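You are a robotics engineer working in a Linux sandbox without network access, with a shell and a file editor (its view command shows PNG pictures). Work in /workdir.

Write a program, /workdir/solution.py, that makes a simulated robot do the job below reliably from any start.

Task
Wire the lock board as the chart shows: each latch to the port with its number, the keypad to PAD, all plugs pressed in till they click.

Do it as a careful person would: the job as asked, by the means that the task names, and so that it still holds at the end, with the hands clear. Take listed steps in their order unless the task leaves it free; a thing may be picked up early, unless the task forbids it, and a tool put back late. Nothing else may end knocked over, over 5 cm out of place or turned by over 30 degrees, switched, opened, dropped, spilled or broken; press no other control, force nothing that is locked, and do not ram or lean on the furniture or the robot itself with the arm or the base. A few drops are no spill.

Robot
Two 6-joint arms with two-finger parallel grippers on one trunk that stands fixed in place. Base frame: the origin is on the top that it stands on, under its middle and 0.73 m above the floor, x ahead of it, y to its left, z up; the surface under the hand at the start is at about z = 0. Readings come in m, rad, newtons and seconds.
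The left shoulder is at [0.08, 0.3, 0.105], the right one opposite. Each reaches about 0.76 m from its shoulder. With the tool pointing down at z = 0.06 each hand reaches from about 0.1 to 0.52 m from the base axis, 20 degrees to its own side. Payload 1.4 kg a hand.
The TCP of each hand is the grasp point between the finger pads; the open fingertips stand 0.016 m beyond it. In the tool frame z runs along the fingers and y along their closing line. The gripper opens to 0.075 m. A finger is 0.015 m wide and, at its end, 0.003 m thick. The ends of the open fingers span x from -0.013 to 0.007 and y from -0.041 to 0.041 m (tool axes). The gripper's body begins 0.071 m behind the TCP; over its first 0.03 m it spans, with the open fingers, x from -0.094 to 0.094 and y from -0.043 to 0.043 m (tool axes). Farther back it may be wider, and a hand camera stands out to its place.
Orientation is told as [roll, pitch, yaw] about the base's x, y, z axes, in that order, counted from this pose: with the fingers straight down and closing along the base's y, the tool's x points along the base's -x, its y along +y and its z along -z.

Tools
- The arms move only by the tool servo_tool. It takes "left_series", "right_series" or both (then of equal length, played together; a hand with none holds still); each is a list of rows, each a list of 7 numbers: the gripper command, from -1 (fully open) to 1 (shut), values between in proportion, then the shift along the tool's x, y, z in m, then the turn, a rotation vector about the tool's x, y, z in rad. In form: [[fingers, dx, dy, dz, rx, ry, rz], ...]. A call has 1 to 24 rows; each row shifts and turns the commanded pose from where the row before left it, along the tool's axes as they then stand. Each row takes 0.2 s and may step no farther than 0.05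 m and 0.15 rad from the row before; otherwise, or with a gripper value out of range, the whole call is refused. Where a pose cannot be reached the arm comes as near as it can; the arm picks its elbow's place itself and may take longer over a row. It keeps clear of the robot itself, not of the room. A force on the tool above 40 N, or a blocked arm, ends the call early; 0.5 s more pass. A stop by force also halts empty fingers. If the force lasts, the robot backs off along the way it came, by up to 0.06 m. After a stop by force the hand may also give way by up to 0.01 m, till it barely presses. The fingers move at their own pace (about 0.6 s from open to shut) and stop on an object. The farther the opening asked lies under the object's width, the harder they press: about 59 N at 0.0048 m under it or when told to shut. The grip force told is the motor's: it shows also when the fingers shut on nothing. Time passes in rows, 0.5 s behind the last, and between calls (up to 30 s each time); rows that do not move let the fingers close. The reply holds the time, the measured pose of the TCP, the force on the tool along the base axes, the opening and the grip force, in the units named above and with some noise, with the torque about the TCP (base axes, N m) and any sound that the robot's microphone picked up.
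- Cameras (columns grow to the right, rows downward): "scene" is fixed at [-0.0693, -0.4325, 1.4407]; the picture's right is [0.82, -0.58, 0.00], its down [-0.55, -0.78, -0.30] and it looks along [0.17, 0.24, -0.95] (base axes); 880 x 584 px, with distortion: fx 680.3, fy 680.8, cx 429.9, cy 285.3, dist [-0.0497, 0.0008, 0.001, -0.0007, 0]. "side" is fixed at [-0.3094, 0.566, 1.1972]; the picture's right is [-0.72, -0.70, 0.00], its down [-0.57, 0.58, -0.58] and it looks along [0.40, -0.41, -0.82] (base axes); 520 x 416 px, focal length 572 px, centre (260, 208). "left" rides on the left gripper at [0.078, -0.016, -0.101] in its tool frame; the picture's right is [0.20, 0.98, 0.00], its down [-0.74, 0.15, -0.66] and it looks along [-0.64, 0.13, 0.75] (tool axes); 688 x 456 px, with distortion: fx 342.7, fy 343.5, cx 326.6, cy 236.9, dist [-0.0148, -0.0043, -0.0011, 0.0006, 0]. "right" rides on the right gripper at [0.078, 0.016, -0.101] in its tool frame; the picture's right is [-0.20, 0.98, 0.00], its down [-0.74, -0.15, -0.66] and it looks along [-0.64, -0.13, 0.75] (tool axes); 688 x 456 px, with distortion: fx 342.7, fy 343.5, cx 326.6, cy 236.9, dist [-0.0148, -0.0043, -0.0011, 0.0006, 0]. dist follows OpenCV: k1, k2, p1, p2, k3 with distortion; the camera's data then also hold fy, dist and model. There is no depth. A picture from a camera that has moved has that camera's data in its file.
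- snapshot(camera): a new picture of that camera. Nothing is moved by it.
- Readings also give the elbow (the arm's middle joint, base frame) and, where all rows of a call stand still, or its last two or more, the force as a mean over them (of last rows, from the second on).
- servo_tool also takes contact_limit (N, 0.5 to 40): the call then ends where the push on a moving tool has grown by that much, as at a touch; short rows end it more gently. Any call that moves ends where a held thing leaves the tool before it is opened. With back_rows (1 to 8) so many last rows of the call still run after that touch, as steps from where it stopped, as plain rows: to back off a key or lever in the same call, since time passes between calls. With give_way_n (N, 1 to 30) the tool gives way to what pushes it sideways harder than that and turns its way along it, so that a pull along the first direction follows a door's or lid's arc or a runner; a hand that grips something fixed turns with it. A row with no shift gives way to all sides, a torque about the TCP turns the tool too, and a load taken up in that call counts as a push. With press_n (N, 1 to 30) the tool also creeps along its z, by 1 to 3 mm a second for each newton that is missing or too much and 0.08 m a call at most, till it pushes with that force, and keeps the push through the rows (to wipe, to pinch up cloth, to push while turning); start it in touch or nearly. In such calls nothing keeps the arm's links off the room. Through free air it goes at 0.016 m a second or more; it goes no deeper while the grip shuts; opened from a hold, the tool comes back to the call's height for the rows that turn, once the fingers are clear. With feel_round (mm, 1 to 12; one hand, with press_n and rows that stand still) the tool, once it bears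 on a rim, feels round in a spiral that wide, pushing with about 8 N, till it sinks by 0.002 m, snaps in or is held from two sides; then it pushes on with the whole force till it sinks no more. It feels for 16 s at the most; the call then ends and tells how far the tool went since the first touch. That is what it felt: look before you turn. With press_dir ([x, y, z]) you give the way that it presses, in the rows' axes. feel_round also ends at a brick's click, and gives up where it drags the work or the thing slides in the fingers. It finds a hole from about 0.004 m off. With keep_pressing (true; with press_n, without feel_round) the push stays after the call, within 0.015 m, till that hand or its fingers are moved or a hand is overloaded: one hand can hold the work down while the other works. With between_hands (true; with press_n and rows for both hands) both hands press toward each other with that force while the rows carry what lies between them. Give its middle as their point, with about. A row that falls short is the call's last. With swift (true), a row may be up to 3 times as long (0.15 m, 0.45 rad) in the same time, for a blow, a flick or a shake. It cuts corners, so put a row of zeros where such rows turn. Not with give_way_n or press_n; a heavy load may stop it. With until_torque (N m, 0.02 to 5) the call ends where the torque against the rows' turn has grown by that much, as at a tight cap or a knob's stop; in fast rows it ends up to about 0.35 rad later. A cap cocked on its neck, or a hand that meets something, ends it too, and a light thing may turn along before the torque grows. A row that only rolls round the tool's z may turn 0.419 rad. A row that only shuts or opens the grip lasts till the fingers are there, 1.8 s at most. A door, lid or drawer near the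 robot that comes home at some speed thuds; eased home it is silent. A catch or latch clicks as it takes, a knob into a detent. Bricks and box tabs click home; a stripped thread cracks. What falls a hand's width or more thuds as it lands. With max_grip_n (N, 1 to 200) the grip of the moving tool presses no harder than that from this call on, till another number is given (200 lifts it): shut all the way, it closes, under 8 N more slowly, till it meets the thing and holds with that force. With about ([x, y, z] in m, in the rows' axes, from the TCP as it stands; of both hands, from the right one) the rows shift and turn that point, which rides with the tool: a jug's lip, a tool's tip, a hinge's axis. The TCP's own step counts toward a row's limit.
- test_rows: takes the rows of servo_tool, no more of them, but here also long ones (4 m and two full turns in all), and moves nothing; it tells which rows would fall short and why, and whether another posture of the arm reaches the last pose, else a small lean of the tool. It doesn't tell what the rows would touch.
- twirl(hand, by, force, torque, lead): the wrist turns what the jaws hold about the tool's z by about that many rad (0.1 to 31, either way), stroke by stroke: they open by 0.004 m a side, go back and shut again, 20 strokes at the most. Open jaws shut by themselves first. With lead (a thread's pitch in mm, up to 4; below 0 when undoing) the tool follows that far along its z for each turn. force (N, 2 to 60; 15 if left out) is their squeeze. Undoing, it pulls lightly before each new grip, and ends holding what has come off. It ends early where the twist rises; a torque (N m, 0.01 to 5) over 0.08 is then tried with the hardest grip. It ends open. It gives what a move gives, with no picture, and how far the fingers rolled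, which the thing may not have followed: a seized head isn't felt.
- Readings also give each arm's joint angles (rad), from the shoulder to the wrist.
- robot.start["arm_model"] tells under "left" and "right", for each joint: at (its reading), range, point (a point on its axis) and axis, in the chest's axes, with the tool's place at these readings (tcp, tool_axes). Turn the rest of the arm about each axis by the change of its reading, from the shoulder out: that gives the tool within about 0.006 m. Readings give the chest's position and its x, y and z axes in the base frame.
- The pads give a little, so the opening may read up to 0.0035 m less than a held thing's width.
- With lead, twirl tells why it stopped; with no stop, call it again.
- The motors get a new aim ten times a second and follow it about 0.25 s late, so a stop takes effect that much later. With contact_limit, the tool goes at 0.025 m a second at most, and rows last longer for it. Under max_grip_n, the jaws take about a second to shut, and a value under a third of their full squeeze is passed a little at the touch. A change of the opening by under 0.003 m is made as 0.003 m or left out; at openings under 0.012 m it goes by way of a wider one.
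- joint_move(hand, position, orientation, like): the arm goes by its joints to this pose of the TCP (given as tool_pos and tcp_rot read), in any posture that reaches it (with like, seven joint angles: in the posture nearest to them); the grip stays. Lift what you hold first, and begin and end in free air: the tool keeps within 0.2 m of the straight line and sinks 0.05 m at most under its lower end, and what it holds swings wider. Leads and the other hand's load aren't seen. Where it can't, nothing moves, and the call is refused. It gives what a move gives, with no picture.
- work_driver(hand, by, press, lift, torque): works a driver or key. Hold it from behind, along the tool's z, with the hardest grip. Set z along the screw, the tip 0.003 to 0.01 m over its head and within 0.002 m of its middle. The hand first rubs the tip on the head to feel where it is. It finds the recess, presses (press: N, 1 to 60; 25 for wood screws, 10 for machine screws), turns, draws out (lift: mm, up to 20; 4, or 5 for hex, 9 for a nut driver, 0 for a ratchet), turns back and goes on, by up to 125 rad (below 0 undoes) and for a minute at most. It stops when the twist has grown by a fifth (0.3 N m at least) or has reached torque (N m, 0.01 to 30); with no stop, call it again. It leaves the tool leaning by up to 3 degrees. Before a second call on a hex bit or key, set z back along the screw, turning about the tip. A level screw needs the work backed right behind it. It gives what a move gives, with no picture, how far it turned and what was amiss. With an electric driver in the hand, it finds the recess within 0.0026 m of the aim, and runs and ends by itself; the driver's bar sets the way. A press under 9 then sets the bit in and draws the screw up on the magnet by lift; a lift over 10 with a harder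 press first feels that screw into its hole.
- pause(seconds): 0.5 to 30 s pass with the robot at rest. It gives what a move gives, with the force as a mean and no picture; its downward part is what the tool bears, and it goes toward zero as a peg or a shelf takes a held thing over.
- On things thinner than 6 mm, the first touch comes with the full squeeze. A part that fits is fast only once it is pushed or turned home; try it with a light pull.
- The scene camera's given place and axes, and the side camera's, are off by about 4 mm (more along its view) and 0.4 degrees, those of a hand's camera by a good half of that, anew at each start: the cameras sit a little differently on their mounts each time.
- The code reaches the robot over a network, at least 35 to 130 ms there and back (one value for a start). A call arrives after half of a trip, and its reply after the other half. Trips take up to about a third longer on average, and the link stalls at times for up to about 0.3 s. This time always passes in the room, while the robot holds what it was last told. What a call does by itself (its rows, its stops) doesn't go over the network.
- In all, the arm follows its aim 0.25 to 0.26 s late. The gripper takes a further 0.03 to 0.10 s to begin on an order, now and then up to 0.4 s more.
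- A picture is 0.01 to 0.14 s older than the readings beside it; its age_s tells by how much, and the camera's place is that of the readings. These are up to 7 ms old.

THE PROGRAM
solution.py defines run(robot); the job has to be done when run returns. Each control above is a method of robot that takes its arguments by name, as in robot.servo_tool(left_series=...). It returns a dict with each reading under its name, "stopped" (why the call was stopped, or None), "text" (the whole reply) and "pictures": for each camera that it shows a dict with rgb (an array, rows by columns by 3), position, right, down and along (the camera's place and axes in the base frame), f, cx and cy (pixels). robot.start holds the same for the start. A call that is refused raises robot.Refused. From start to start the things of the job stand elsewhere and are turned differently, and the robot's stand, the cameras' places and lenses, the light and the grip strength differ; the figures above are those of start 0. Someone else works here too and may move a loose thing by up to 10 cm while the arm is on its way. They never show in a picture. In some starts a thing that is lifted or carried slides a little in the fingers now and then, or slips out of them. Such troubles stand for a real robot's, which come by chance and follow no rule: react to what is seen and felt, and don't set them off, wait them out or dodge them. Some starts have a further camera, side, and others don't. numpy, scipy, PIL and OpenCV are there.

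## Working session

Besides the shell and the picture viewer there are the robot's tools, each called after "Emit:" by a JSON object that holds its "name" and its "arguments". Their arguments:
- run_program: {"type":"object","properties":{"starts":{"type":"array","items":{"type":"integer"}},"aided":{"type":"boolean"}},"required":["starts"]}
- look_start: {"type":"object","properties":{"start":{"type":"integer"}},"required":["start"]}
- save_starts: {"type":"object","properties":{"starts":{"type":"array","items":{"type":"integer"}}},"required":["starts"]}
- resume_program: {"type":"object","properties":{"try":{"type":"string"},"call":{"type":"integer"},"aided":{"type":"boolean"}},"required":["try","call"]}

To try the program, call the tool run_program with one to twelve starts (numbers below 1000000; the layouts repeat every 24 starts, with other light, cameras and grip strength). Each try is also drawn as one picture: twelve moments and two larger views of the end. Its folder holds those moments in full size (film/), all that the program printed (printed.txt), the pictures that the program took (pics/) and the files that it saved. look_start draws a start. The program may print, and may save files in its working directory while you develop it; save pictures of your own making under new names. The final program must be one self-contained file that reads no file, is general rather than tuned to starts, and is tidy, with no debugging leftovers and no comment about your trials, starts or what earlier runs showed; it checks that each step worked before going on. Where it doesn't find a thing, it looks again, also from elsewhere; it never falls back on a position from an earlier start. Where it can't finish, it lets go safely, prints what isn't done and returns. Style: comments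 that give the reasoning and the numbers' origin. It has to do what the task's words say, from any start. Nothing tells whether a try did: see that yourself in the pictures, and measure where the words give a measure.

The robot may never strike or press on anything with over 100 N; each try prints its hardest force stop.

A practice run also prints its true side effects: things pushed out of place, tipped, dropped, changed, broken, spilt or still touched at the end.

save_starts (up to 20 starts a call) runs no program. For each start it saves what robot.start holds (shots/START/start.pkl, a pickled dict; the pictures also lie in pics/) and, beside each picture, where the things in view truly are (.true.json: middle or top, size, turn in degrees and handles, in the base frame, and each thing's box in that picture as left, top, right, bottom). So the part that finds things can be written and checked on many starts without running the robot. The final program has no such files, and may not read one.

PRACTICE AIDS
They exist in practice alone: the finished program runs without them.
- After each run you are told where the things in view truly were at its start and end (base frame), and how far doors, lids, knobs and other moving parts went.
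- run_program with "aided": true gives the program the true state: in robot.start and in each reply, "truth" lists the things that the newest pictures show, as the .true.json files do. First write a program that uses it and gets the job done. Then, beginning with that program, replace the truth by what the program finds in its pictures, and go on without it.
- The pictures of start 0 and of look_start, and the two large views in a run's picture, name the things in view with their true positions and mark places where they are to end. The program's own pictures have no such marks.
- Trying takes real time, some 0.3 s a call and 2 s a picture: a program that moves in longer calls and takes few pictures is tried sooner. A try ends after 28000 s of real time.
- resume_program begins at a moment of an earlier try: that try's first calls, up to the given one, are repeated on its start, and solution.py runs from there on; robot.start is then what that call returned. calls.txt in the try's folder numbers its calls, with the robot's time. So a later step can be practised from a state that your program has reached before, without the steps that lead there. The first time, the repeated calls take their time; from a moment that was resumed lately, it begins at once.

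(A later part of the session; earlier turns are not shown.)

```bash
cd /workdir; cat src/50_room.py src/60_plan.py
```

```text
# ---------------------------------------------------------------------------
# What the hand has to keep clear of
# ---------------------------------------------------------------------------

def finger_balls():
    """One finger as balls (x, y, z, radius), with its pad in the plane y = 0."""
    balls = []
    for z in np.array([12.7, 6, -1, -8, -16, -27, -40, -55]) / 1000:
        x0, x1, y0, y1 = (np.interp(-z, -FINGER[:, 0], FINGER[:, k]) for k in range(1, 5))
        r = (y1 - y0) / 2
        balls += [[x, y0 + r, z, r] for x in np.linspace(x0 + r, x1 - r, int((x1 - x0) / 0.011) + 2)]
    return np.array(balls)


FINGER_BALLS = finger_balls()
# The gripper's body, its motor and the camera, in tool axes, from the robot's data and pictures.
BODY_BALLS = np.array([[x, y, -0.086, 0.016] for x in (-0.08, -0.055, -0.03, -0.003) for y in (-0.029, 0, 0.029)]
                      + [[-0.044, 0, -0.13, 0.04], [0.085, 0.012, -0.108, 0.026], [0.085, -0.012, -0.108, 0.026]])
# The camera pole and the arms' feet and columns, as wide as test_rows keeps the hand off them.
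TRUNK_BALLS = np.array([[0, 0, 0.01, 0.065]] + [[0, 0, z, 0.03] for z in np.arange(0.06, 0.5, 0.04)]
                       + [[0.06, s * y, 0, 0.058] for s in (1, -1) for y in (0.23, 0.3, 0.37)]
                       + [[0.06, s * 0.3, z, r] for s in (1, -1) for z, r in ((0.05, 0.058), (0.105, 0.066))])
HANG = np.array([-0.04, 0.0, -0.04])      # where a held lead's cord turns downward from the leaning hand
CHART_LEAN, CHART_FOOT, CHART_WIDTH = np.radians(30), 128.0, 410.0
# Boxes on the plate and round it, with the level of their tops (mm over the bench). The keypad
# counts as 5 mm higher, for its keys. The last four are the neighbour's station, the side wall,
# the back wall and the cartons behind the robot.
BOXES = np.array([(0, 0, 2000, 2000, 0), (*PLATE_BOX, 3), (*BOARD_BOX, 18), (*KEYPAD_BOX, 23)]
                 + [(*box, 18) for box in LATCH_BOX.values()]
                 + [(x, 207 * np.sign(y), 9, 5, 18) for x, y in LATCH.values()]
                 + [(0, 1470, 2000, 1000, 110), (0, -1940, 2000, 1000, 2000),
                    (1375, 0, 1000, 2000, 2000), (-1550, 0, 1000, 2000, 200)], float)


def box_distance(*beyond):
    """The distance from boxes, negative within, given by how much each half size is exceeded."""
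    return np.linalg.norm(np.maximum(beyond, 0), axis=0) + np.minimum(np.max(beyond, 0), 0)


def arm_balls(arm, q, opening):
    """Hand and links as balls in the base frame. The farther from the fingertips, the less well
    their place is known, so they grow by 6 % of that distance."""
    finger = FINGER_BALLS + [0, opening / 2, 0, 0]
    hand = np.vstack([finger, finger * [1, -1, 1, 1], BODY_BALLS])
    hand[:, 3] += 0.06 * np.maximum(0.0127 - hand[:, 2], 0)
    p, R = arm.true_pose(q)
    hand[:, :3] = hand[:, :3] @ R.T + p
    shoulder, elbow, pitch, yaw = forward(arm.hand, q)[2]
    links = np.vstack([np.linspace(shoulder, elbow, 5)[3:], np.linspace(elbow, pitch, 5)[1:], yaw])
    return np.vstack([hand, np.c_[links, np.full(len(links), 0.055)]])


def thinned(hand, joints):
    """Of closely spaced waypoints, those that make one servo row each."""
    poses = [forward(hand, q)[:2] for q in joints]
    kept, (last_p, last_R) = [], poses[0]
    for q, pose, (p, R) in zip(joints[1:], poses[1:], poses[2:]):
        if norm(p - last_p) > 0.043 or norm(rot_vector(last_R.T @ R)) > 0.14:
            kept.append(q)
            last_p, last_R = pose
    return kept + [joints[-1]]


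def plug_balls(plug):
    return np.array([[*(plug.place + z * plug.nose), r]
                     for z, r in ((0.016, 0.003), (0.006, 0.008), (-0.006, 0.008), (-0.019, 0.004))])


def find_chart(views, plate):
    """The chart's span along the plate's y (mm), from its two green columns; else all it could take."""
    z, y = np.mgrid[30:200:5.0, -450:451:5.0]
    face = plate.point(CHART_FOOT + 15 + z * np.tan(CHART_LEAN), y, z - 1000 * TOP)
    rgb = np.array([view.sample(view.balanced(), face) for view in views])
    green = np.any((rgb[..., 1] - rgb[..., 0]) / (rgb[..., 1] + 10) > 0.25, 0).mean(0)
    middles = np.arange(-150, 151, 5)
    score = [min(green[np.abs(y[0] - middle - side) < 45].mean() for side in (-135, 135)) for middle in middles]
    middle, doubt = (middles[np.argmax(score)], 20) if max(score) > 0.25 else (0, 110)
    return middle - CHART_WIDTH / 2 - doubt, middle + CHART_WIDTH / 2 + doubt


class Room:
    def __init__(self, plate, arms):
        self.plate, self.arms = plate, arms
        self.chart = -315.0, 315.0
        self.seated = {}                        # the plugs that have clicked, by socket
        self.loose = []                         # the other plugs, as last seen
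        self.failed = []                        # tool poses at which the step in hand went wrong

    def on_bench(self, place):
        """Whether a place belongs to this work: in the arms' reach, between the bench's end and
        the neighbour's station, and not on the chart."""
        x, y, _ = self.plate.local(place)
        return (min(norm(place - arm_base(hand)) for hand in SIDE) < 0.66 and place[0] > 0 and -610 < y < 470
                and not (x > CHART_FOOT + 25 and self.chart[0] + 20 < y < self.chart[1] - 20))

    def seems_seated(self, plug):
        """Whether a plug that was seen is one of the seated ones. From afar these seem up to 25 mm off."""
        return any(norm(plug.place - other.place) < (0.03 if plug.nose[2] < -0.85 else 0.015)
                   for other in self.seated.values() if other.kind == plug.kind)

    def ground_at(self, place):
        """The level on which a plug there would rest: that of a box if it is well over one, else the bench's."""
        inside = np.all(np.abs(self.plate.local(place)[:2] - BOXES[:, :2]) < BOXES[:, 2:4] - 4, axis=1)
        return TOP if BOXES[inside, 4].max(initial=0) > 10 else 0.0

    def obstacles(self, arm, target=None, now=False):
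        """Balls for the trunk, all plugs but `target`, and the other arm: as it is now, or parked."""
        other = self.arms["left" if arm.hand == "right" else "right"]
        limb = arm_balls(other, other.q if now else self.rest(other), FULL_OPENING)[2 * len(FINGER_BALLS) - 10:]
        balls = [TRUNK_BALLS, limb + [0, 0, 0, 0.045]]
        for plug in [*self.seated.values(), *self.loose]:
            if target is None or norm(plug.place - target.place) > 0.013:
                balls.append(plug_balls(plug))
        return np.vstack(balls)

    def gap(self, arm, q, opening, obstacles):
        """The least distance between the arm at these joint angles and the room."""
        balls = arm_balls(arm, q, opening)
        x, y, z = self.plate.local(balls[:, :3]).T[:, :, None] + np.array([0, 0, 1000 * TOP])[:, None, None]
        middle_x, middle_y, half_x, half_y, top = BOXES.T
        boxes = box_distance(np.abs(x - middle_x) - half_x, np.abs(y - middle_y) - half_y, z - top)
        before = (CHART_FOOT - x) * np.cos(CHART_LEAN) + z * np.sin(CHART_LEAN)
        chart = np.max([before, self.chart[0] - y, y - self.chart[1]], 0)
        others = cdist(balls[:, :3], obstacles[:, :3]) - obstacles[:, 3]
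        return (np.hstack([boxes / 1000, chart / 1000, others]).min(1) - balls[:, 3]).min()

    def strain(self, arm, poses, opening, obstacles):
        """A cost that grows near the joints' ends, the room and poses that failed; inf if it can't be."""
        joints = [arm.joints_for(*pose, rounds=1) for pose in poses]
        margin = min(map(joint_margin, joints))
        if margin < 0.03:
            return np.inf
        gap = min(self.gap(arm, q, opening, obstacles) for q in joints)
        alike = sum(np.exp(-(norm(p - poses[0][0]) / 0.05) ** 2 - 2 * (3 - np.trace(R.T @ poses[0][1])))
                    for p, R in self.failed)
        return np.inf if gap < -0.001 else 0.15 / margin + np.exp(-gap / 0.004) + 3 * alike

    def route(self, arm, goal, height):
        """Joint waypoints to `goal` and the least gap along them.

        They lie on a line in joint space, but the shoulder leans back as far as it takes to
        pass at `height` and clear of things.
        """
        obstacles = self.obstacles(arm, now=True)
        ends = [arm.true_pose(q)[0] for q in (arm.q, goal)]
        length = norm(ends[1] - ends[0]) + 0.04 * np.abs(goal - arm.q)[4:].max()
        n = int(max(length / 0.012, norm(goal - arm.q) / 0.05)) + 1
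        joints, least = [], np.inf
        for share in np.arange(1, n) / n:
            line = arm.q + (goal - arm.q) * share
            level = min(height, ends[0][2] + 1.5 * length * share, ends[1][2] + 1.5 * length * (1 - share))
            leaning = [q for q in line - np.outer(np.arange(0, 0.8, 0.025), np.eye(7)[1]) if outreach(q) > 0.08]
            q = next((q for q in leaning if (arm.true_pose(q)[0][2] >= level or q is leaning[-1])
                      and self.gap(arm, q, arm.opening, obstacles) > 0.008), line)
            if q is line:
                least = min(least, self.gap(arm, line, arm.opening, obstacles))
            joints.append(q)
        return thinned(arm.hand, [arm.q, *joints, goal]), least

    @staticmethod
    def raised(arm, height):
        """Joint angles with the TCP straight over its place; the hand leans outward as far as that takes."""
        p, R = arm.pose
        axis = np.cross(p - arm_base(arm.hand), UP)
        options = [arm.joints_for(np.r_[p[:2], max(p[2], height)], rot(lean * axis / norm(axis)) @ R)
                   for lean in np.arange(0, 0.9, 0.1)]
        return next((q for q in options if joint_margin(q) > 0), arm.q)

    def rest(self, arm):
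        """Joint angles with the arm drawn in, high, and turned 80 degrees away from the plate."""
        x, y, _ = self.plate.origin - arm_base(arm.hand)
        away = np.arctan2(y, x) + SIDE[arm.hand] * np.radians(80)
        return inverse(arm.hand, arm_base(arm.hand) + 0.24 * heading(away) + 0.11 * UP,
                       tool_axes(away + np.pi, np.radians(-35)))

    def viewpoint(self, arm, points, earlier=(), steep=1.0):
        """Cost, pose and line of sight for a look at the points, unlike the `earlier` lines of sight.

        `steep` is the sine of the best angle for that line against the bench.
        """
        # The line of sight through the middle of the picture's upper half, clear of the fingers.
        sight = np.array([-0.39, 0.08 * SIDE[arm.hand], 0.917])
        target = (np.min(points, 0) + np.max(points, 0)) / 2
        obstacles, best = self.obstacles(arm), (np.inf, None, None)
        for facing, tilt, far in itertools.product(range(0, 360, 30), range(-30, 46, 15), (0.25, 0.3, 0.35)):
            R = tool_axes(np.radians(facing), np.radians(tilt))
            ray = R @ sight
            camera = target - far * ray
            p = camera - R @ arm.mount[1]
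            q = inverse(arm.hand, p, R)
            if joint_margin(q) > 0:
                # Best from near by, but with the fingers over the arching cords.
                hidden = 1 - arm.open_view.seen_from((R @ arm.mount[0], camera)).shows(points).mean()
                cost = (8 * far + 4 * abs(steep + ray[2]) + 6 * hidden + 30 * max(0.16 - p[2], 0)
                        + 0.6 * norm(q - arm.q) + sum(4 * np.exp(-norm(ray - other) / 0.3) for other in earlier))
                if cost < best[0]:
                    cost += self.strain(arm, [(p, R)], FULL_OPENING, obstacles)
                    best = min(best, (cost, (p, R), ray), key=first)
        return best

    def open_ground(self):
        """Places round board and latches, and how far each is from boxes, chart, plugs and wired cords."""
        x, y = np.mgrid[-260:90:20, -330:331:20]
        outside = (x < -130) | (np.abs(y) > 210)
        x, y = x[outside, None], y[outside, None]
        middle_x, middle_y, half_x, half_y, _ = BOXES[2:].T
        edges = box_distance(np.abs(x - middle_x) - half_x, np.abs(y - middle_y) - half_y)
        # The hand needs 30 mm more room before the chart than a finger does.
        chart = np.max([CHART_FOOT - x, self.chart[0] - y, y - self.chart[1]], 0) - 30
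        places = self.plate.point(x[:, 0], y[:, 0], np.full(len(x), -16))
        taken = [plug.place for plug in [*self.seated.values(), *self.loose]] + [
            place for _, a, b in WIRING if a in self.seated and b in self.seated
            for place in np.linspace(self.seated[a].place, self.seated[b].place, 6)]
        return places, np.hstack([edges / 1000, chart / 1000, cdist(places, np.reshape(taken, (-1, 3))) - 0.01]).min(1)

    def detour(self, start, by, goal):
        """How much longer a cord gets on seated plugs that it may catch, if its end goes to `goal` by way of `by`."""
        swept = np.float32([start, by, goal])[:, :2].copy()
        caught = [plug.place for plug in self.seated.values()
                  if cv2.pointPolygonTest(swept, plug.place[:2].tolist(), True) > -0.03]
        return max([norm(place - start) + norm(goal - place) - norm(goal - start) for place in caught], default=0.0)

    def hanging(self, arm, place, levels):
        """Joint angles that hang a held lead over `place` from each of the levels; None if there are none.

        The hand has to lean outward to get so high. It rolls so that the cord leaves it sideways.
        """
        x, y, _ = place - arm_base(arm.hand)
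        obstacles, options = self.obstacles(arm), []
        for lean, roll in itertools.product(np.radians(range(45, 91, 5)), (1.7, -1.7)):
            R = tool_axes(np.arctan2(y, x) + np.pi, -lean) @ rot_z(roll)
            poses = [(np.r_[(place - R @ HANG)[:2], level], R) for level in levels]
            cost = self.strain(arm, poses, 0.015, obstacles)
            if cost < np.inf:
                joints = [arm.joints_for(*pose) for pose in poses]
                options.append((cost + 2 * lean + 0.3 * norm(joints[0] - arm.q), joints))
        return min(options, key=first)[1] if options else None
# ---------------------------------------------------------------------------
# Choosing how to take a plug, turn it in the fingers and push it home
# ---------------------------------------------------------------------------
# A plug lies level but goes in upright, and the hand can't lean by the 90 degrees between. So
# it is held lightly and its nose is pushed against the side of a box, which turns it upright.

GRIP = np.array([-0.001, 0.0, 0.0105])    # the middle of the pads' hold, about which a plug turns
PICK_OPENINGS = 0.032, 0.023              # 9 mm to spare on each side of a plug, or 4 where it is tight
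RELEASE_OPENING = 0.028
ANGLES = np.radians([15, 25, 5, 35, -5])  # angles to turn a plug to; the camera sees the nose best from 15 on


def wall_spots():
    """Places on the sides of board and latches (mm) with room before them, and the way into each."""
    spots = [(-104, y, 0) for y in (-40, 0, 40)] + [(x, 70 * s, -90 * s) for x in (-80, -25, 25) for s in (1, -1)]
    for n, (x, y) in LATCH.items():
        s = np.sign(y)
        spots += [(x + dx, 202 * s, -90 * s) for dx in (-17.5, 17.5) if (n, dx) != (6, -17.5)]
        spots += [(x + dx, 132 * s, 90 * s) for dx in (-14, 14)]
    return spots + [(-124, 150, 0), (-124, 185, 0), (88, 180, 180), (88, -180, 180)]


def held_at(kind, across, angle, shallow=0.0):
    """As a plug is best taken: by its middle, or 4 mm behind that if it has far to turn and slide."""
    ahead = np.interp(abs(angle - ANGLES[0]), np.radians([20, 45]), [-0.001, 0.004])
    return Held(kind, across, GRIP + [ahead * np.sin(angle), 0, min(ahead, 0) * np.cos(angle) + shallow], angle)


def turned(held, angle):
    """A plug after a turn between the pads; the push that turns it also slides it by 10 mm a radian."""
    by = angle - held.angle
    return held.at(GRIP + rot_y(by) @ (held.place - GRIP) + 0.01 * by * rot_y(angle)[:, 0], angle)


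def turn_risk(held):
    """A cost for turning a plug on. The less of it the pads cover, the sooner it is pushed out:
    150 mm2 hold it well, and under 30 mm2 it is about to be squeezed from the fingertips."""
    pad = np.array([[x, z] for z, *xs, _, _ in FINGER[:2] for x in xs])
    body = placed(SHAPE[held.kind].body, held.pose)[:, ::2]
    area, _ = cv2.intersectConvexConvex(*(np.float32(hull(1000 * side)) for side in (pad, body)))
    return (150 / area) ** 3 if area > 30 else np.inf


def upright_pose(held, facing, place):
    """The tool's pose that stands the plug upright with its tip at `place`."""
    R = tool_axes(facing, -held.angle)
    return place - R @ held.tip, R


def shifted(pose, by):
    return pose[0] + by, pose[1]


def backed(pose, by):
    return pose[0] - by * pose[1][:, 2], pose[1]


class Grasp:
    def __init__(self, plug, axes, held, opening):
        self.plug, self.axes, self.held, self.opening = plug, axes, held, opening

    def pose(self, plug):
        return plug.place - self.axes @ self.held.place, self.axes

    def suits(self, plug):
        """Whether a new sight of the plug differs from the one planned for by no more than its noise."""
        return norm(plug.place - self.plug.place) < 0.007 and plug.nose @ self.plug.nose > 0.985


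class Turn:
    """Turning a held plug to `angle` by pushing its nose toward the heading `way` against a wall."""

    def __init__(self, held, angle, spot, way):
        self.held, self.angle, self.spot, self.way = held, angle, spot, heading(way)
        self.sense = 1 if held.angle > angle else -1
        self.facing = way if self.sense > 0 else way + np.pi
        # The nose ends 5 degrees short of upright, and starts at most 52 from it, or it would
        # rather slide back between the pads than turn.
        last = self.sense * np.radians(5) - angle
        self.tilts = self.sense * min(self.sense * last, np.radians(52) - self.sense * held.angle), last

    def tilt(self, held):
        """The hand keeps its tilt for the first quarter of the turn, where the nose has the least leverage."""
        return np.interp((held.angle - self.held.angle) / (self.angle - self.held.angle), [0.25, 1], self.tilts)

    def pose(self, held, aim, gap=0.0):
        """The tool's pose that sets the plug with its nose `gap` before the wall, for a step to `aim`."""
        R, shape = tool_axes(self.facing, self.tilt(held)), SHAPE[held.kind]
        nose = (placed(shape.nose, held.pose) - held.tip) @ R.T
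        # The nose starts 2.5 mm over the foot of the 15 mm wall. Near upright only the nose may lie
        # under the wall's top: a push on the body has half the leverage, and slides the plug out.
        spare = np.interp(abs(aim.angle + self.tilt(aim)), np.radians([15, 35]), [-0.0015, 0.004])
        depth = min(0.0125 + nose[:, 2].min(), shape.tip - shape.half[2] + spare)
        return self.spot - depth * UP - ((nose @ self.way).max() + gap) * self.way - R @ held.tip, R


class Planner:
    """The cheapest ways in which one arm can bring a plug from near `source` into a socket."""

    def __init__(self, room, arm, kind, socket, source):
        self.room, self.arm, self.kind, self.source = room, arm, kind, source
        self.hole = room.plate.point(*SOCKETS[socket])
        self.obstacles = room.obstacles(arm)
        self.known = {}

    def insertion(self, held):
        """Cost and facing."""
        if not np.radians(-10) < held.angle < np.radians(45):
            return np.inf, None
        # A red plug is round. A blue one's wider side has to lie along the plate's x.
        facings = range(0, 360, 15) if self.kind == "red" else (90, 270) if held.across else (0, 180)
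        best = np.inf, None
        for facing in self.room.plate.yaw + np.radians(facings):
            pose = upright_pose(held, facing, self.hole - 0.009 * UP)
            # The cord leaves the hand on the side away from the camera, best toward where it came from.
            trail = (self.source - self.hole) @ heading(facing) / norm(self.source - self.hole)
            cost = ((held.angle - ANGLES[0]) / np.radians(20)) ** 2 + 0.3 * (1 + trail)
            if cost < best[0]:
                cost += self.room.strain(self.arm, [pose, shifted(pose, 0.04 * UP)], RELEASE_OPENING, self.obstacles)
                best = min(best, (cost, facing), key=first)
        return best

    def turn(self, held, angle, bound):
        """Cost and Turn, if there is one under the bound."""
        plate, best = self.room.plate, (bound, None)
        anywhere = 1 + turn_risk(held) + abs(angle - held.angle) / 0.6
        for (x, y, way), skew in itertools.product(wall_spots(), (0, -20, 20)):
            spot = plate.point(x, y)
            detour = norm(spot - self.source) + norm(self.hole - spot) - norm(self.hole - self.source)
            cost = anywhere + 8 * detour + abs(skew) / 25
            if cost < best[0]:
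                turn = Turn(held, angle, spot, plate.yaw + np.radians(way + skew))
                start, end = turn.pose(held, held, 0.006), turned(held, angle)
                poses = [start, turn.pose(end, end), shifted(start, 0.035 * UP)]
                cost += self.room.strain(self.arm, poses, 0.015, self.obstacles)
                best = min(best, (cost, turn), key=first)
        return best if best[1] else (np.inf, None)

    def way(self, held):
        """Cost, and the Turn that is best made before the plug is pushed in, if any."""
        best = self.insertion(held)[0], None
        for angle in ANGLES[np.abs(ANGLES - held.angle) > np.radians(15)]:
            key = "insertion", angle, held.across
                self.known[key] = self.insertion(held_at(self.kind, held.across, angle))[0]
            more, turn = self.turn(held, angle, best[0] - self.known[key])
            best = min(best, (self.known[key] + more, turn), key=first)
        return best

    def grasp(self, plug, bound=np.inf, near=None):
        """Cost and Grasp, with what follows it counted in; best with the tool's axes like `near`."""
        options = []
        for quarter, angle, roll, skew in itertools.product(range(4), range(-95, 116, 10), (0, -14, 14),
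                                                            range(-28, 29, 14)):
            # The pads square up a plug that they meet a little rolled or askew.
            R = plug.axes @ rot_z(np.radians(90 * quarter + roll)) @ rot_y(-np.radians(angle)) @ rot_z(np.radians(skew))
            if R[2, 2] < -0.6:
                cost = abs(roll) / 8 + abs(skew) / 14 + (max(abs(angle) - 65, 0) / 25) ** 2 + (1 + R[2, 2])
                # With its cord toward the camera a plug turns less surely, and the cord may hide it.
                cost += 2.5 * (angle < -30)
                if near is not None:
                    cost += 3 * (3 - np.trace(near.T @ R)) + 2 * np.sqrt(max(3 - np.trace(near.T @ R), 0))
                # The farther a plug has to turn, the more it slides, and the deeper it is best held.
                depths = ((-0.002, -0.7), (0, 0), (0.003, 2.5)) if abs(angle) > 70 else ((0, 0), (0.003, 1.5))
                options += [(cost + more + 1.2 * tight, R, angle, quarter % 2 == 0, shallow, tight)
                            for shallow, more in depths for tight in range(1 + (abs(skew) < 20))]
        obstacles, best = self.room.obstacles(self.arm, plug), (bound, None)
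        # A plug that seems sunk in the bench shows that the arm is higher than it is thought to be.
        sunk = max(0.0, -lowest(plug.kind, plug.pose)) * UP
        for cost, R, angle, across, shallow, tight in sorted(options, key=first):
            if cost >= best[0]:
                break
            held = held_at(plug.kind, across or plug.kind == "red", np.radians(angle), shallow)
            pose, key = (plug.place - R @ held.place, R), ("way", angle, held.across)
            if cost + self.known.get(key, 0) < best[0]:
                poses = [shifted(pose, sunk), backed(pose, 0.055)]
                cost += self.room.strain(self.arm, poses, PICK_OPENINGS[tight], obstacles)
                if cost < best[0]:
                        self.known[key] = self.way(held_at(plug.kind, held.across, held.angle))[0]
                    best = min(best, (cost + self.known[key], Grasp(plug, R, held, PICK_OPENINGS[tight])), key=first)
        return best if best[1] else (np.inf, None)
```

```bash
cd /workdir; cat src/30_plug.py src/10_base.py
```

```text
# ---------------------------------------------------------------------------
# Plugs in pictures
# ---------------------------------------------------------------------------
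# A pose is a pair (axes, place). A plug's own axes: z toward its nose, y across its wider side,
# origin in the middle of its body.

CORNERS = np.array([[a, b, c] for a in (-1, 1) for b in (-1, 1) for c in (-1, 1)], float)


def ring(radius, z):
    a = np.arange(12) * np.pi / 6
    return np.c_[radius * np.cos(a), radius * np.sin(a), np.full(12, z)]


class PlugShape:
    """Body, strain relief, the cord's first bit and the nose as convex parts; sizes in mm."""

    def __init__(self, half, rounding, sleeve, nose):
        self.half, rounding, sleeve, nose = (np.array(v) / 1000 for v in (half, rounding, sleeve, nose))
        end = self.half[2]
        self.tip = end + nose[2]
        bulges = [b / norm(b) for b in (CORNERS[1:] + 1)]
        self.body = np.vstack([CORNERS * (self.half - rounding * (1 - b)) for b in bulges])
        self.sleeve = np.vstack([ring(sleeve[0], -end), ring(sleeve[1], -end - sleeve[3])])
        self.cord = np.vstack([ring(sleeve[2], -end - sleeve[3]), ring(sleeve[2], -end - sleeve[3] - 0.005)])
        self.nose = CORNERS * [nose[0], nose[1], nose[2] / 2] + [0, 0, end + nose[2] / 2]


SHAPE = {"red": PlugShape((7.0, 7.5, 13.0), 1.7, (4.3, 2.5, 1.75, 9.4), (2.4, 2.4, 9)),
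         "blue": PlugShape((7.0, 7.5, 13.0), 1.7, (4.3, 2.5, 1.75, 9.4), (4, 6, 12))}
# Blur and glare let a plug's colour end this many pixels inside its outline, give or take.
SHRINK = 0.35, 0.2


def lying(x, y, yaw, z):
    """Pose of a plug that lies flat with its nose toward the heading `yaw`."""
    nose = heading(yaw)
    return np.array([UP, np.cross(nose, UP), nose]).T, np.array([x, y, z])


def placed(points, pose):
    return points @ pose[0].T + pose[1]


def outline_of(view, points, pose):
    return hull(view.project(placed(points, pose)))


def outline_points(view, shape, pose):
    """The plug's own points that draw its coloured outline, one a pixel, and their normals."""
    parts = shape.body, shape.sleeve, shape.cord
    pixels = [view.project(placed(part, pose)) for part in parts]
    order = [cv2.convexHull(p.astype(np.float32), returnPoints=False)[:, 0] for p in pixels]
    nose = outline_of(view, shape.nose, pose)
    points, normals = [], []
    for k, part in enumerate(parts):
        corners = pixels[k][order[k]]
        edge = np.roll(corners, -1, 0) - corners
        length = np.linalg.norm(edge, axis=1) + 1e-9
        s = np.arange(0, min(length.sum(), 400))
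        i = np.searchsorted(np.cumsum(length), s)
        share = ((s - np.cumsum(length)[i]) / length[i] + 1)[:, None]
        at, normal = corners[i] + share * edge[i], np.c_[edge[i, 1], -edge[i, 0]] / length[i, None]
        keep = np.min([outside(pixels[j][order[j]], at + 1.5 * normal) for j in range(3) if j != k], 0) > 0.4
        keep &= np.min([outside(pixels[j][order[j]], at) for j in range(3) if j != k], 0) > 0.4
        # Near the nose its face may or may not show, and the cord goes on beyond its first bit.
        point = part[order[k]][i] * (1 - share) + part[np.roll(order[k], -1)][i] * share
        keep &= point[:, 2] > shape.cord[:, 2].min() + 1e-4
        if pose[0][:, 2] @ (view.t - pose[1]) > shape.half[2]:
            keep &= outside(nose, at) > 1.5
        points.append(point[keep])
        normals.append(normal[keep])
    return np.vstack(points), np.vstack(normals)


def colour_edges(view, kind, pixels, normals, reach):
    """How far along the normals the colour ends, within `reach`, and where it clearly does."""
    steps = np.arange(-reach - 2.5, reach + 2.6, 0.5)
    at = (pixels[:, None] + normals[:, None] * steps[:, None]).astype(np.float32)
    rgb = cv2.remap(view.balanced(), at, None, cv2.INTER_LINEAR, borderMode=cv2.BORDER_REPLICATE)
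    smooth = (rgb[:, :-2] + rgb[:, 1:-1] + rgb[:, 2:]) / 3
    inner, outer = smooth[:, :-8], smooth[:, 8:]
    share = colour_share(inner, kind)
    ends = (colour_share(outer, kind) < 0.2) & ((share > 0.3) | (share > 0.08) & (outer.sum(2) > 2 * inner.sum(2)))
    level = np.log(rgb + 8)
    steep = np.linalg.norm(level[:, 3:-7] - level[:, 7:-3], axis=2) * ends
    n, i = np.arange(len(pixels)), steep.argmax(1)
    inner, outer = inner[n, i], outer[n, i]
    # The area under the blurred step tells where a sharp one would stand; blur mixes light,
    # which is the grey level to the power 2.2.
    contrast = inner ** 2.2 - outer ** 2.2
    across = rgb[n[:, None], i[:, None] + np.arange(1, 10)] ** 2.2 - outer[:, None] ** 2.2
    area = np.clip((across * contrast[:, None]).sum(2) / ((contrast ** 2).sum(1)[:, None] + 1), -0.2, 1.2).sum(1)
    offset = steps[i + 1] - 0.25 + 0.5 * area
    return offset, (steep[n, i] > 0.12) & (np.linalg.norm(inner - outer, axis=1) > 10) & (np.abs(offset) < reach + 0.5)


def plug_edges(view, kind, pose, reach):
    """Outline points, the pixels where they are seen and their normals; and how many were sought."""
    points, normals = outline_points(view, SHAPE[kind], pose)
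    pixels = view.project(placed(points, pose))
    free = view.free_at(pixels) & view.free_at(pixels - 2 * normals)
    if not free.any():
        return points[:0], pixels[:0], normals[:0], 0
    points, pixels, normals = points[free], pixels[free], normals[free]
    offset, found = colour_edges(view, kind, pixels, normals, reach)
    return points[found], (pixels + normals * offset[:, None])[found], normals[found], len(points)


def fit_plug(view, kind, pose_of, x0, spread, start=None, also=lambda pose: []):
    """Fit pose_of(x) to the plug's outline; `also` adds misfits in units of their noise.

    Also gives the share of the outline that agrees.
    """
    x = np.r_[x0 if start is None else start, SHRINK[0]]
    for reach in (4, 2.5, 1.5):
        points, pixels, normals, sought = plug_edges(view, kind, pose_of(x[:-1]), reach)
        if len(points) < 12:
            return x[:-1], 0.0

        def off_edges(x):
            return ((view.project(placed(points, pose_of(x[:-1]))) - pixels) * normals).sum(1) - x[-1]

        # Neighbouring points err alike, so it takes nine of them to make one measurement.
        scale = 0.3 * reach
        x = robust_fit(lambda x: np.r_[off_edges(x), np.repeat(also(pose_of(x[:-1])), 9) * scale],
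                       np.r_[x0, SHRINK[0]], np.r_[spread, SHRINK[1]] / 3, scale, x, 3)
    return x[:-1], np.exp(-0.5 * (off_edges(x) / 0.7) ** 2).sum() / sought


def cover(view, kind, axes, places):
    """For many poses at once: coloured less uncoloured area under the plug, in square pixels."""
    half, mask = SHAPE[kind].half, view.colour(kind)
    to_camera = np.einsum("nij,ni->nj", axes, view.t - places)
    far = np.linalg.norm(to_camera, axis=1, keepdims=True)
    to_camera /= far
    grid = np.array([[1, a, b] for a in (-0.75, -0.25, 0.25, 0.75) for b in (-0.75, -0.25, 0.25, 0.75)])
    points, areas = [], []
    for k in range(3):                          # the three faces that are turned to the camera
        points.append(np.roll(grid, k, 1) * half * np.where(np.arange(3) == k, np.sign(to_camera), 1)[:, None])
        areas.append(np.abs(to_camera[:, k:k + 1]) * np.full(16, half.prod() / half[k] / 4))
    # Strain relief and cord count double, the nose against the colour: they tell the ends apart.
    z = np.array([-16, -19, -22, -26, -30, 17, 20]) / 1000
    area = 2 * np.array([22, 19, 16, 13, 13, -8, -8]) * 1e-6
    end_on = np.abs(to_camera[:, 2:])
    side_on = np.sqrt(1 - end_on ** 2)
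    points.append(np.broadcast_to(z[:, None] * UP, (len(axes), len(z), 3)))
    areas.append(area * side_on * ((np.abs(z) - half[2]) * side_on > half[0] * end_on))
    world = np.concatenate(points, 1) @ axes.transpose(0, 2, 1) + places[:, None]
    return (view.sample(mask, world) * np.hstack(areas)).sum(1) * (view.f / far[:, 0]) ** 2


class Held:
    """A plug between the pads: its place in the tool frame, and its nose's angle from the fingers'
    direction toward the camera's side. `across` tells that the pads span its wider side."""

    def __init__(self, kind, across, place, angle):
        self.kind, self.across, self.place, self.angle = kind, across, np.array(place, float), angle
        self.pose = rot_y(angle) @ rot_z(0 if across else np.pi / 2), self.place
        self.tip = placed(SHAPE[kind].tip * UP, self.pose)

    def at(self, place, angle):
        return Held(self.kind, self.across, place, angle)


def fit_held(view, guess, shift, turn):
    """The fit's quality and the plug, within that shift and turn of the guess; the view is in tool axes."""
    def pose_of(x):
        return guess.at(x[:3], x[3]).pose

    x0, steps = np.r_[guess.place * [1, 0, 1], guess.angle], np.linspace(-1, 1, 11)
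    grid = x0 + np.array([[a * shift, 0, b * shift, c * turn] for c in steps for a in steps for b in steps])
    axes = Rotation.from_euler("y", grid[:, 3]).as_matrix()
    score = cover(view, guess.kind, axes, grid[:, :3]).reshape(len(steps), -1)
    starts = grid.reshape(len(steps), -1, 4)
    x, quality = max((fit_plug(view, guess.kind, pose_of, x0, [shift, 0.0006, shift, turn], start[k])
                      for start, k in zip(starts, score.argmax(1))), key=lambda fit: fit[1])
    return quality, guess.at(x[:3], x[3])


def attitudes():
    """Axes for every way a plug may stand, nose down first; its body is all but square."""
    return np.array([rot_z(2 * np.pi * k / n) @ rot_y(np.pi - np.radians(tilt)) @ rot_z(np.radians(roll))
                     for tilt, n in ((0, 1), (18, 6), (36, 12), (54, 16), (72, 20), (90, 24), (112, 16))
                     for k in range(n) for roll in (0, 30, 60)])


ATTITUDES = attitudes()
FLAT = np.array([lying(0, 0, yaw, 0)[0] for yaw in np.arange(32) * np.pi / 16])


class Plug:
    """A plug as seen: its pose, the share of its outline that agreed, and the level of the ground under it."""

    def __init__(self, kind, pose, quality=1.0, ground=0.0):
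        self.kind, self.axes, self.place, self.quality, self.ground = kind, pose[0], pose[1], quality, ground
        self.pose, self.nose = pose, pose[0][:, 2]
        self.flat = abs(self.nose[2]) < 0.15


def lowest(kind, pose):
    return placed(np.vstack([SHAPE[kind].body, SHAPE[kind].nose]), pose)[:, 2].min()


def refine_plug(view, kind, pose, flat, ground):
    """The plug near a guessed pose. One that lies flat can only turn about the vertical."""
    ray = pose[1] - view.t
    far = norm(ray)
    frame = np.linalg.svd(ray[None])[2].T

    def pose_of(x):
        return rot(x[3:]) @ pose[0], pose[1] + frame @ x[:3]

    # Most plugs rest on the ground; the plate adds 3 mm to the bench.
    lean = 0.03 if flat else 0.7
    x, quality = fit_plug(view, kind, pose_of, np.zeros(6), [0.1 * far, 0.02, 0.02, lean, lean, 0.7],
                          also=lambda pose: [(lowest(kind, pose) - ground - 0.001) / 0.003])
    # A plug that is largely hidden fits too easily.
    shown = view.shows(placed(np.vstack([SHAPE[kind].body, SHAPE[kind].sleeve]), pose_of(x))).mean()
    return Plug(kind, pose_of(x), quality * min(1.0, shown / 0.85), ground)


def either_side(view, plug):
    """The plug as it is or rolled by a quarter, whichever fits better; its sides differ by 1 mm only."""
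    fits = [refine_plug(view, plug.kind, (plug.axes @ rot_z(roll), plug.place), plug.flat, plug.ground)
            for roll in (0, np.pi / 2)]
    return max(fits, key=lambda fit: fit.quality + 0.02 * (fit is fits[0]))


def rise_of(view, plug):
    """How far a seated plug seems raised, and the weight of that sight (1 / mm2); None if it isn't seen.

    It is not seen if its colour fails to fill its place, or if it stands as high as before its click, 6 mm.
    """
    def pose_of(x):
        # Its cord leans it by up to 3 degrees about the end of its nose, which could pass for a rise.
        lean = rot([x[2], x[3], 0])
        return lean @ plug.axes @ rot_z(x[0]), plug.place + x[1] * UP + 0.02 * (lean[:, 2] - UP)

    x, quality = fit_plug(view, plug.kind, pose_of, np.zeros(4), [0.3, 0.012, 0.05, 0.05])
    core = np.array([CORNERS * SHAPE[plug.kind].half * [a, a, b] for a in (0.1, 0.5) for b in (0.2, 0.6)])
    filled = view.sample(view.colour(plug.kind), placed(core, plug.pose)).mean()
    # A cord of the other colour may cross it; then its outline has to make up for that.
    if not (filled > -0.2 and x[1] < 0.0042 if quality > 0.45 else filled > 0.55):
        return None
    # A full outline is placed to 0.25 pixels. With its rounded top, a plug at home seems 0.35 mm low.
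    pixels_per_mm = norm(np.diff(view.project([plug.place, plug.place + 0.001 * UP]), axis=0))
    return x[1] + 0.00035, (quality * pixels_per_mm / 0.25) ** 2 * (quality > 0.3)


def are_mates(a, b):
    """Whether two plugs lie as those of an untouched lead do: level, parallel, 48 mm side by side."""
    between = b.place - a.place
    return (a.flat and b.flat and a.nose @ b.nose > 0.97 and abs(norm(between) - 0.048) < 0.006
            and abs(between @ a.nose) < 0.007)


def plug_at(view, kind, place, ground):
    """The plug that best explains the coloured patch round the line of sight to `place`."""
    shifts = np.array([[a, b] for a in (-1, 0, 1) for b in (-1, 0, 1)]) @ view.R[:, :2].T * 0.003
    best = None
    for axes in (FLAT, ATTITUDES):
        score = cover(view, kind, np.repeat(axes, 9, 0), place + np.tile(shifts, (len(axes), 1))).reshape(-1, 9)
        left = score.max(1)
        for _ in range(1 if axes is FLAT else 4):
            k = left.argmax()
            plug = refine_plug(view, kind, (axes[k], place + shifts[score[k].argmax()]), axes is FLAT, ground)
            # Lying flat is by far the likeliest, so another attitude must fit clearly better.
            if best is None or plug.quality > best.quality + 0.05 * best.flat:
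                best = plug
            left[axes[:, :, 2] @ axes[k, :, 2] > 0.93] = -np.inf
        if best.quality > 0.82:
            break
    return either_side(view, best)


def plugs_in(view, kind, wanted, ground_at, height):
    """The plugs in a picture, sought where the colour is as thick as one at about that height over the ground."""
    depth = cv2.distanceTransform((view.colour(kind) > 0.2).astype(np.uint8), cv2.DIST_L2, 5)
    rows, cols = np.nonzero((depth >= cv2.dilate(depth, np.ones((7, 7)))) & (depth > 2.5))
    tried, found = [], []
    for k in np.argsort(-depth[rows, cols]):
        ray = view.rays([cols[k], rows[k]])[0]
        ground = ground_at(view.t + ray * (TOP + height - view.t[2]) / min(ray[2], -1e-6))
        far = (ground + height - view.t[2]) / min(ray[2], -1e-6)
        place = view.t + far * ray
        # A body is 5 to 10 mm from its middle to its outline, a cord 2 mm.
        if (ray[2] > -0.3 or not 0.0045 < depth[rows[k], cols[k]] * far / view.f < 0.015 or not wanted(place)
                or any(norm(place - other) < 0.012 for other in tried)):
            continue
        tried.append(place)
        plug = plug_at(view, kind, place, ground)
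        if plug.quality > 0.4:
            found.append(plug)
    found.sort(key=lambda plug: -plug.quality)
    return [plug for k, plug in enumerate(found) if all(norm(plug.place - o.place) > 0.012 for o in found[:k])]
"""Wire the lock board: each latch to the port with its number, the keypad to PAD.

The scene camera finds the plate and the loose leads. All that needs millimetres is done by the
hands' own cameras: the plate's print tells each arm where it truly is, and a plug's outline
tells how it lies on the bench or sits in the fingers. For each of the fourteen plugs a hand

  1. takes it: a spare lead's first plug, or the second one, found by following the cord;
  2. turns it upright in its fingers against the side of a box;
  3. stands it beside its socket, then in the socket's mouth, and pushes till it clicks.

A step that fails raises a Setback; the hand lets go, looks again and tries anew. At the end
all plugs are looked at, and those that a cord has drawn up or out are put home again.
Lengths are in m and forces in N, unless a comment says otherwise.
"""

import contextlib
import copy
import itertools

import cv2
import numpy as np
from scipy.ndimage import map_coordinates
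from scipy.spatial.distance import cdist
from scipy.spatial.transform import Rotation

# ---------------------------------------------------------------------------
# Rotations and the arms' kinematics
# ---------------------------------------------------------------------------

UP = np.array([0.0, 0.0, 1.0])
TOOL_DOWN = np.diag([-1.0, 1.0, -1.0])    # tool axes at roll = pitch = yaw = 0
SIDE = {"left": 1, "right": -1}

# Joint ranges and link sizes are those of robot.start["arm_model"]; the third joint is a dummy.
# The elbow is straight at 0.24 rad, where the arm loses its hold on the tool, so it stays bent.
Q_LOW = np.array([-2.583, -1.536, -1.0, 0.4, -1.536, 0.035, -2.059])
Q_HIGH = np.array([3.019, 2.059, 1.0, 3.054, 1.536, 3.107, 2.059])
UPPER_ARM = 0.264
FOREARM = np.array([0.245, 0.0, 0.06])
WRIST_DROP = 0.074                        # from the wrist's pitch axis to its yaw axis
WRIST_TO_TCP = np.array([0.044, 0.0, 0.1663])


def rot_x(a):
    c, s = np.cos(a), np.sin(a)
    return np.array([[1, 0, 0], [0, c, -s], [0, s, c]])


def rot_y(a):
    c, s = np.cos(a), np.sin(a)
    return np.array([[c, 0, s], [0, 1, 0], [-s, 0, c]])


def rot_z(a):
    c, s = np.cos(a), np.sin(a)
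    return np.array([[c, -s, 0], [s, c, 0], [0, 0, 1]])


def rot(vector):
    return cv2.Rodrigues(np.array(vector, float))[0]


def rot_vector(R):
    return Rotation.from_matrix(R).as_rotvec()


def norm(v):
    return float(np.linalg.norm(v))


def first(option):
    return option[0]


def heading(angle):
    return np.array([np.cos(angle), np.sin(angle), 0.0])


def tool_axes(facing, tilt=0.0):
    """Fingers down, the camera's side of the hand toward the heading `facing`.

    A positive tilt swings the fingertips toward that heading and so raises the camera.
    """
    return rot_z(facing + np.pi) @ rot_y(tilt) @ TOOL_DOWN


def facing_of(R):
    return np.arctan2(R[0, 1], -R[1, 1])


def arm_base(hand):
    return np.array([0.06, 0.3 * SIDE[hand], 0.105])


def forward(hand, q):
    """TCP, tool axes and the joints' centres (shoulder, elbow, wrist pitch, wrist yaw)."""
    s = SIDE[hand]
    turn = rot_z(-s * q[0])
    fore = q[1] + q[3] - np.pi / 2
    wrist = turn @ rot_y(fore + q[4] - np.pi / 2)
    shoulder = arm_base(hand) + 0.02 * turn[:, 0]
    elbow = shoulder + turn @ rot_y(q[1])[:, 2] * UPPER_ARM
    pitch = elbow + turn @ rot_y(fore) @ FOREARM
    yaw = pitch - WRIST_DROP * wrist[:, 2]
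    R = wrist @ rot_x(s * (q[5] - np.pi / 2)) @ rot_z(s * q[6]) @ TOOL_DOWN
    return yaw + R @ WRIST_TO_TCP, R, (shoulder, elbow, pitch, yaw)


def inverse(hand, p, R):
    """Joint angles (elbow up) for a pose, whatever their ranges; None if the arm is too short."""
    s = SIDE[hand]
    w = p - R @ WRIST_TO_TCP - arm_base(hand)
    azimuth = np.arctan2(w[1], w[0])
    M = rot_z(-azimuth) @ R @ TOOL_DOWN
    pitch = np.arctan2(M[0, 2], M[2, 2])
    u = np.hypot(w[0], w[1]) + WRIST_DROP * np.sin(pitch) - 0.02
    v = w[2] + WRIST_DROP * np.cos(pitch)
    a, b, d = UPPER_ARM, norm(FOREARM), np.hypot(u, v)
    if not 0.05 < d < a + b - 0.001:
        return None
    q1 = np.arctan2(u, v) - np.arccos((a * a + d * d - b * b) / (2 * a * d))
    q3 = np.pi - np.arccos((a * a + b * b - d * d) / (2 * a * b)) + np.arctan2(FOREARM[2], FOREARM[0])
    return np.array([-s * azimuth, q1, 0.0, q3, pitch + np.pi - q1 - q3,
                     np.pi / 2 - s * np.arcsin(M[1, 2]), s * np.arctan2(M[1, 0], M[1, 1])])


def outreach(q):
    """How far the wrist is ahead of the arm's upright axis; on it, the arm can't follow the tool."""
    fore = q[1] + q[3] - np.pi / 2
    return 0.02 + UPPER_ARM * np.sin(q[1]) + rot_y(fore)[0] @ FOREARM + WRIST_DROP * np.cos(fore + q[4])


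def joint_margin(q):
    return -1.0 if q is None else min(*(q - Q_LOW), *(Q_HIGH - q), 10 * (outreach(q) - 0.06))


def slope(function, x, step):
    """Jacobian by central differences; `step` is one number or one for each unknown."""
    step = np.broadcast_to(step, len(x))
    return np.array([(function(x + d) - function(x - d)) / (2 * h) for d, h in zip(np.diag(step), step)]).T


def robust_fit(misfit, x0, spread, scale, start=None, rounds=6):
    """Gauss-Newton fit of x, a priori x0 +- spread, in which misfits beyond `scale` fade out."""
    x = np.array(x0 if start is None else start, float)
    spread = np.asarray(spread, float)
    for _ in range(rounds):
        e, J = misfit(x), slope(misfit, x, spread * 0.02) * spread
        w = 1 / (scale ** 2 + e ** 2)
        x += spread * np.linalg.solve(J.T @ (J * w[:, None]) + np.eye(len(x)), -J.T @ (w * e) - (x - x0) / spread)
    return x
```

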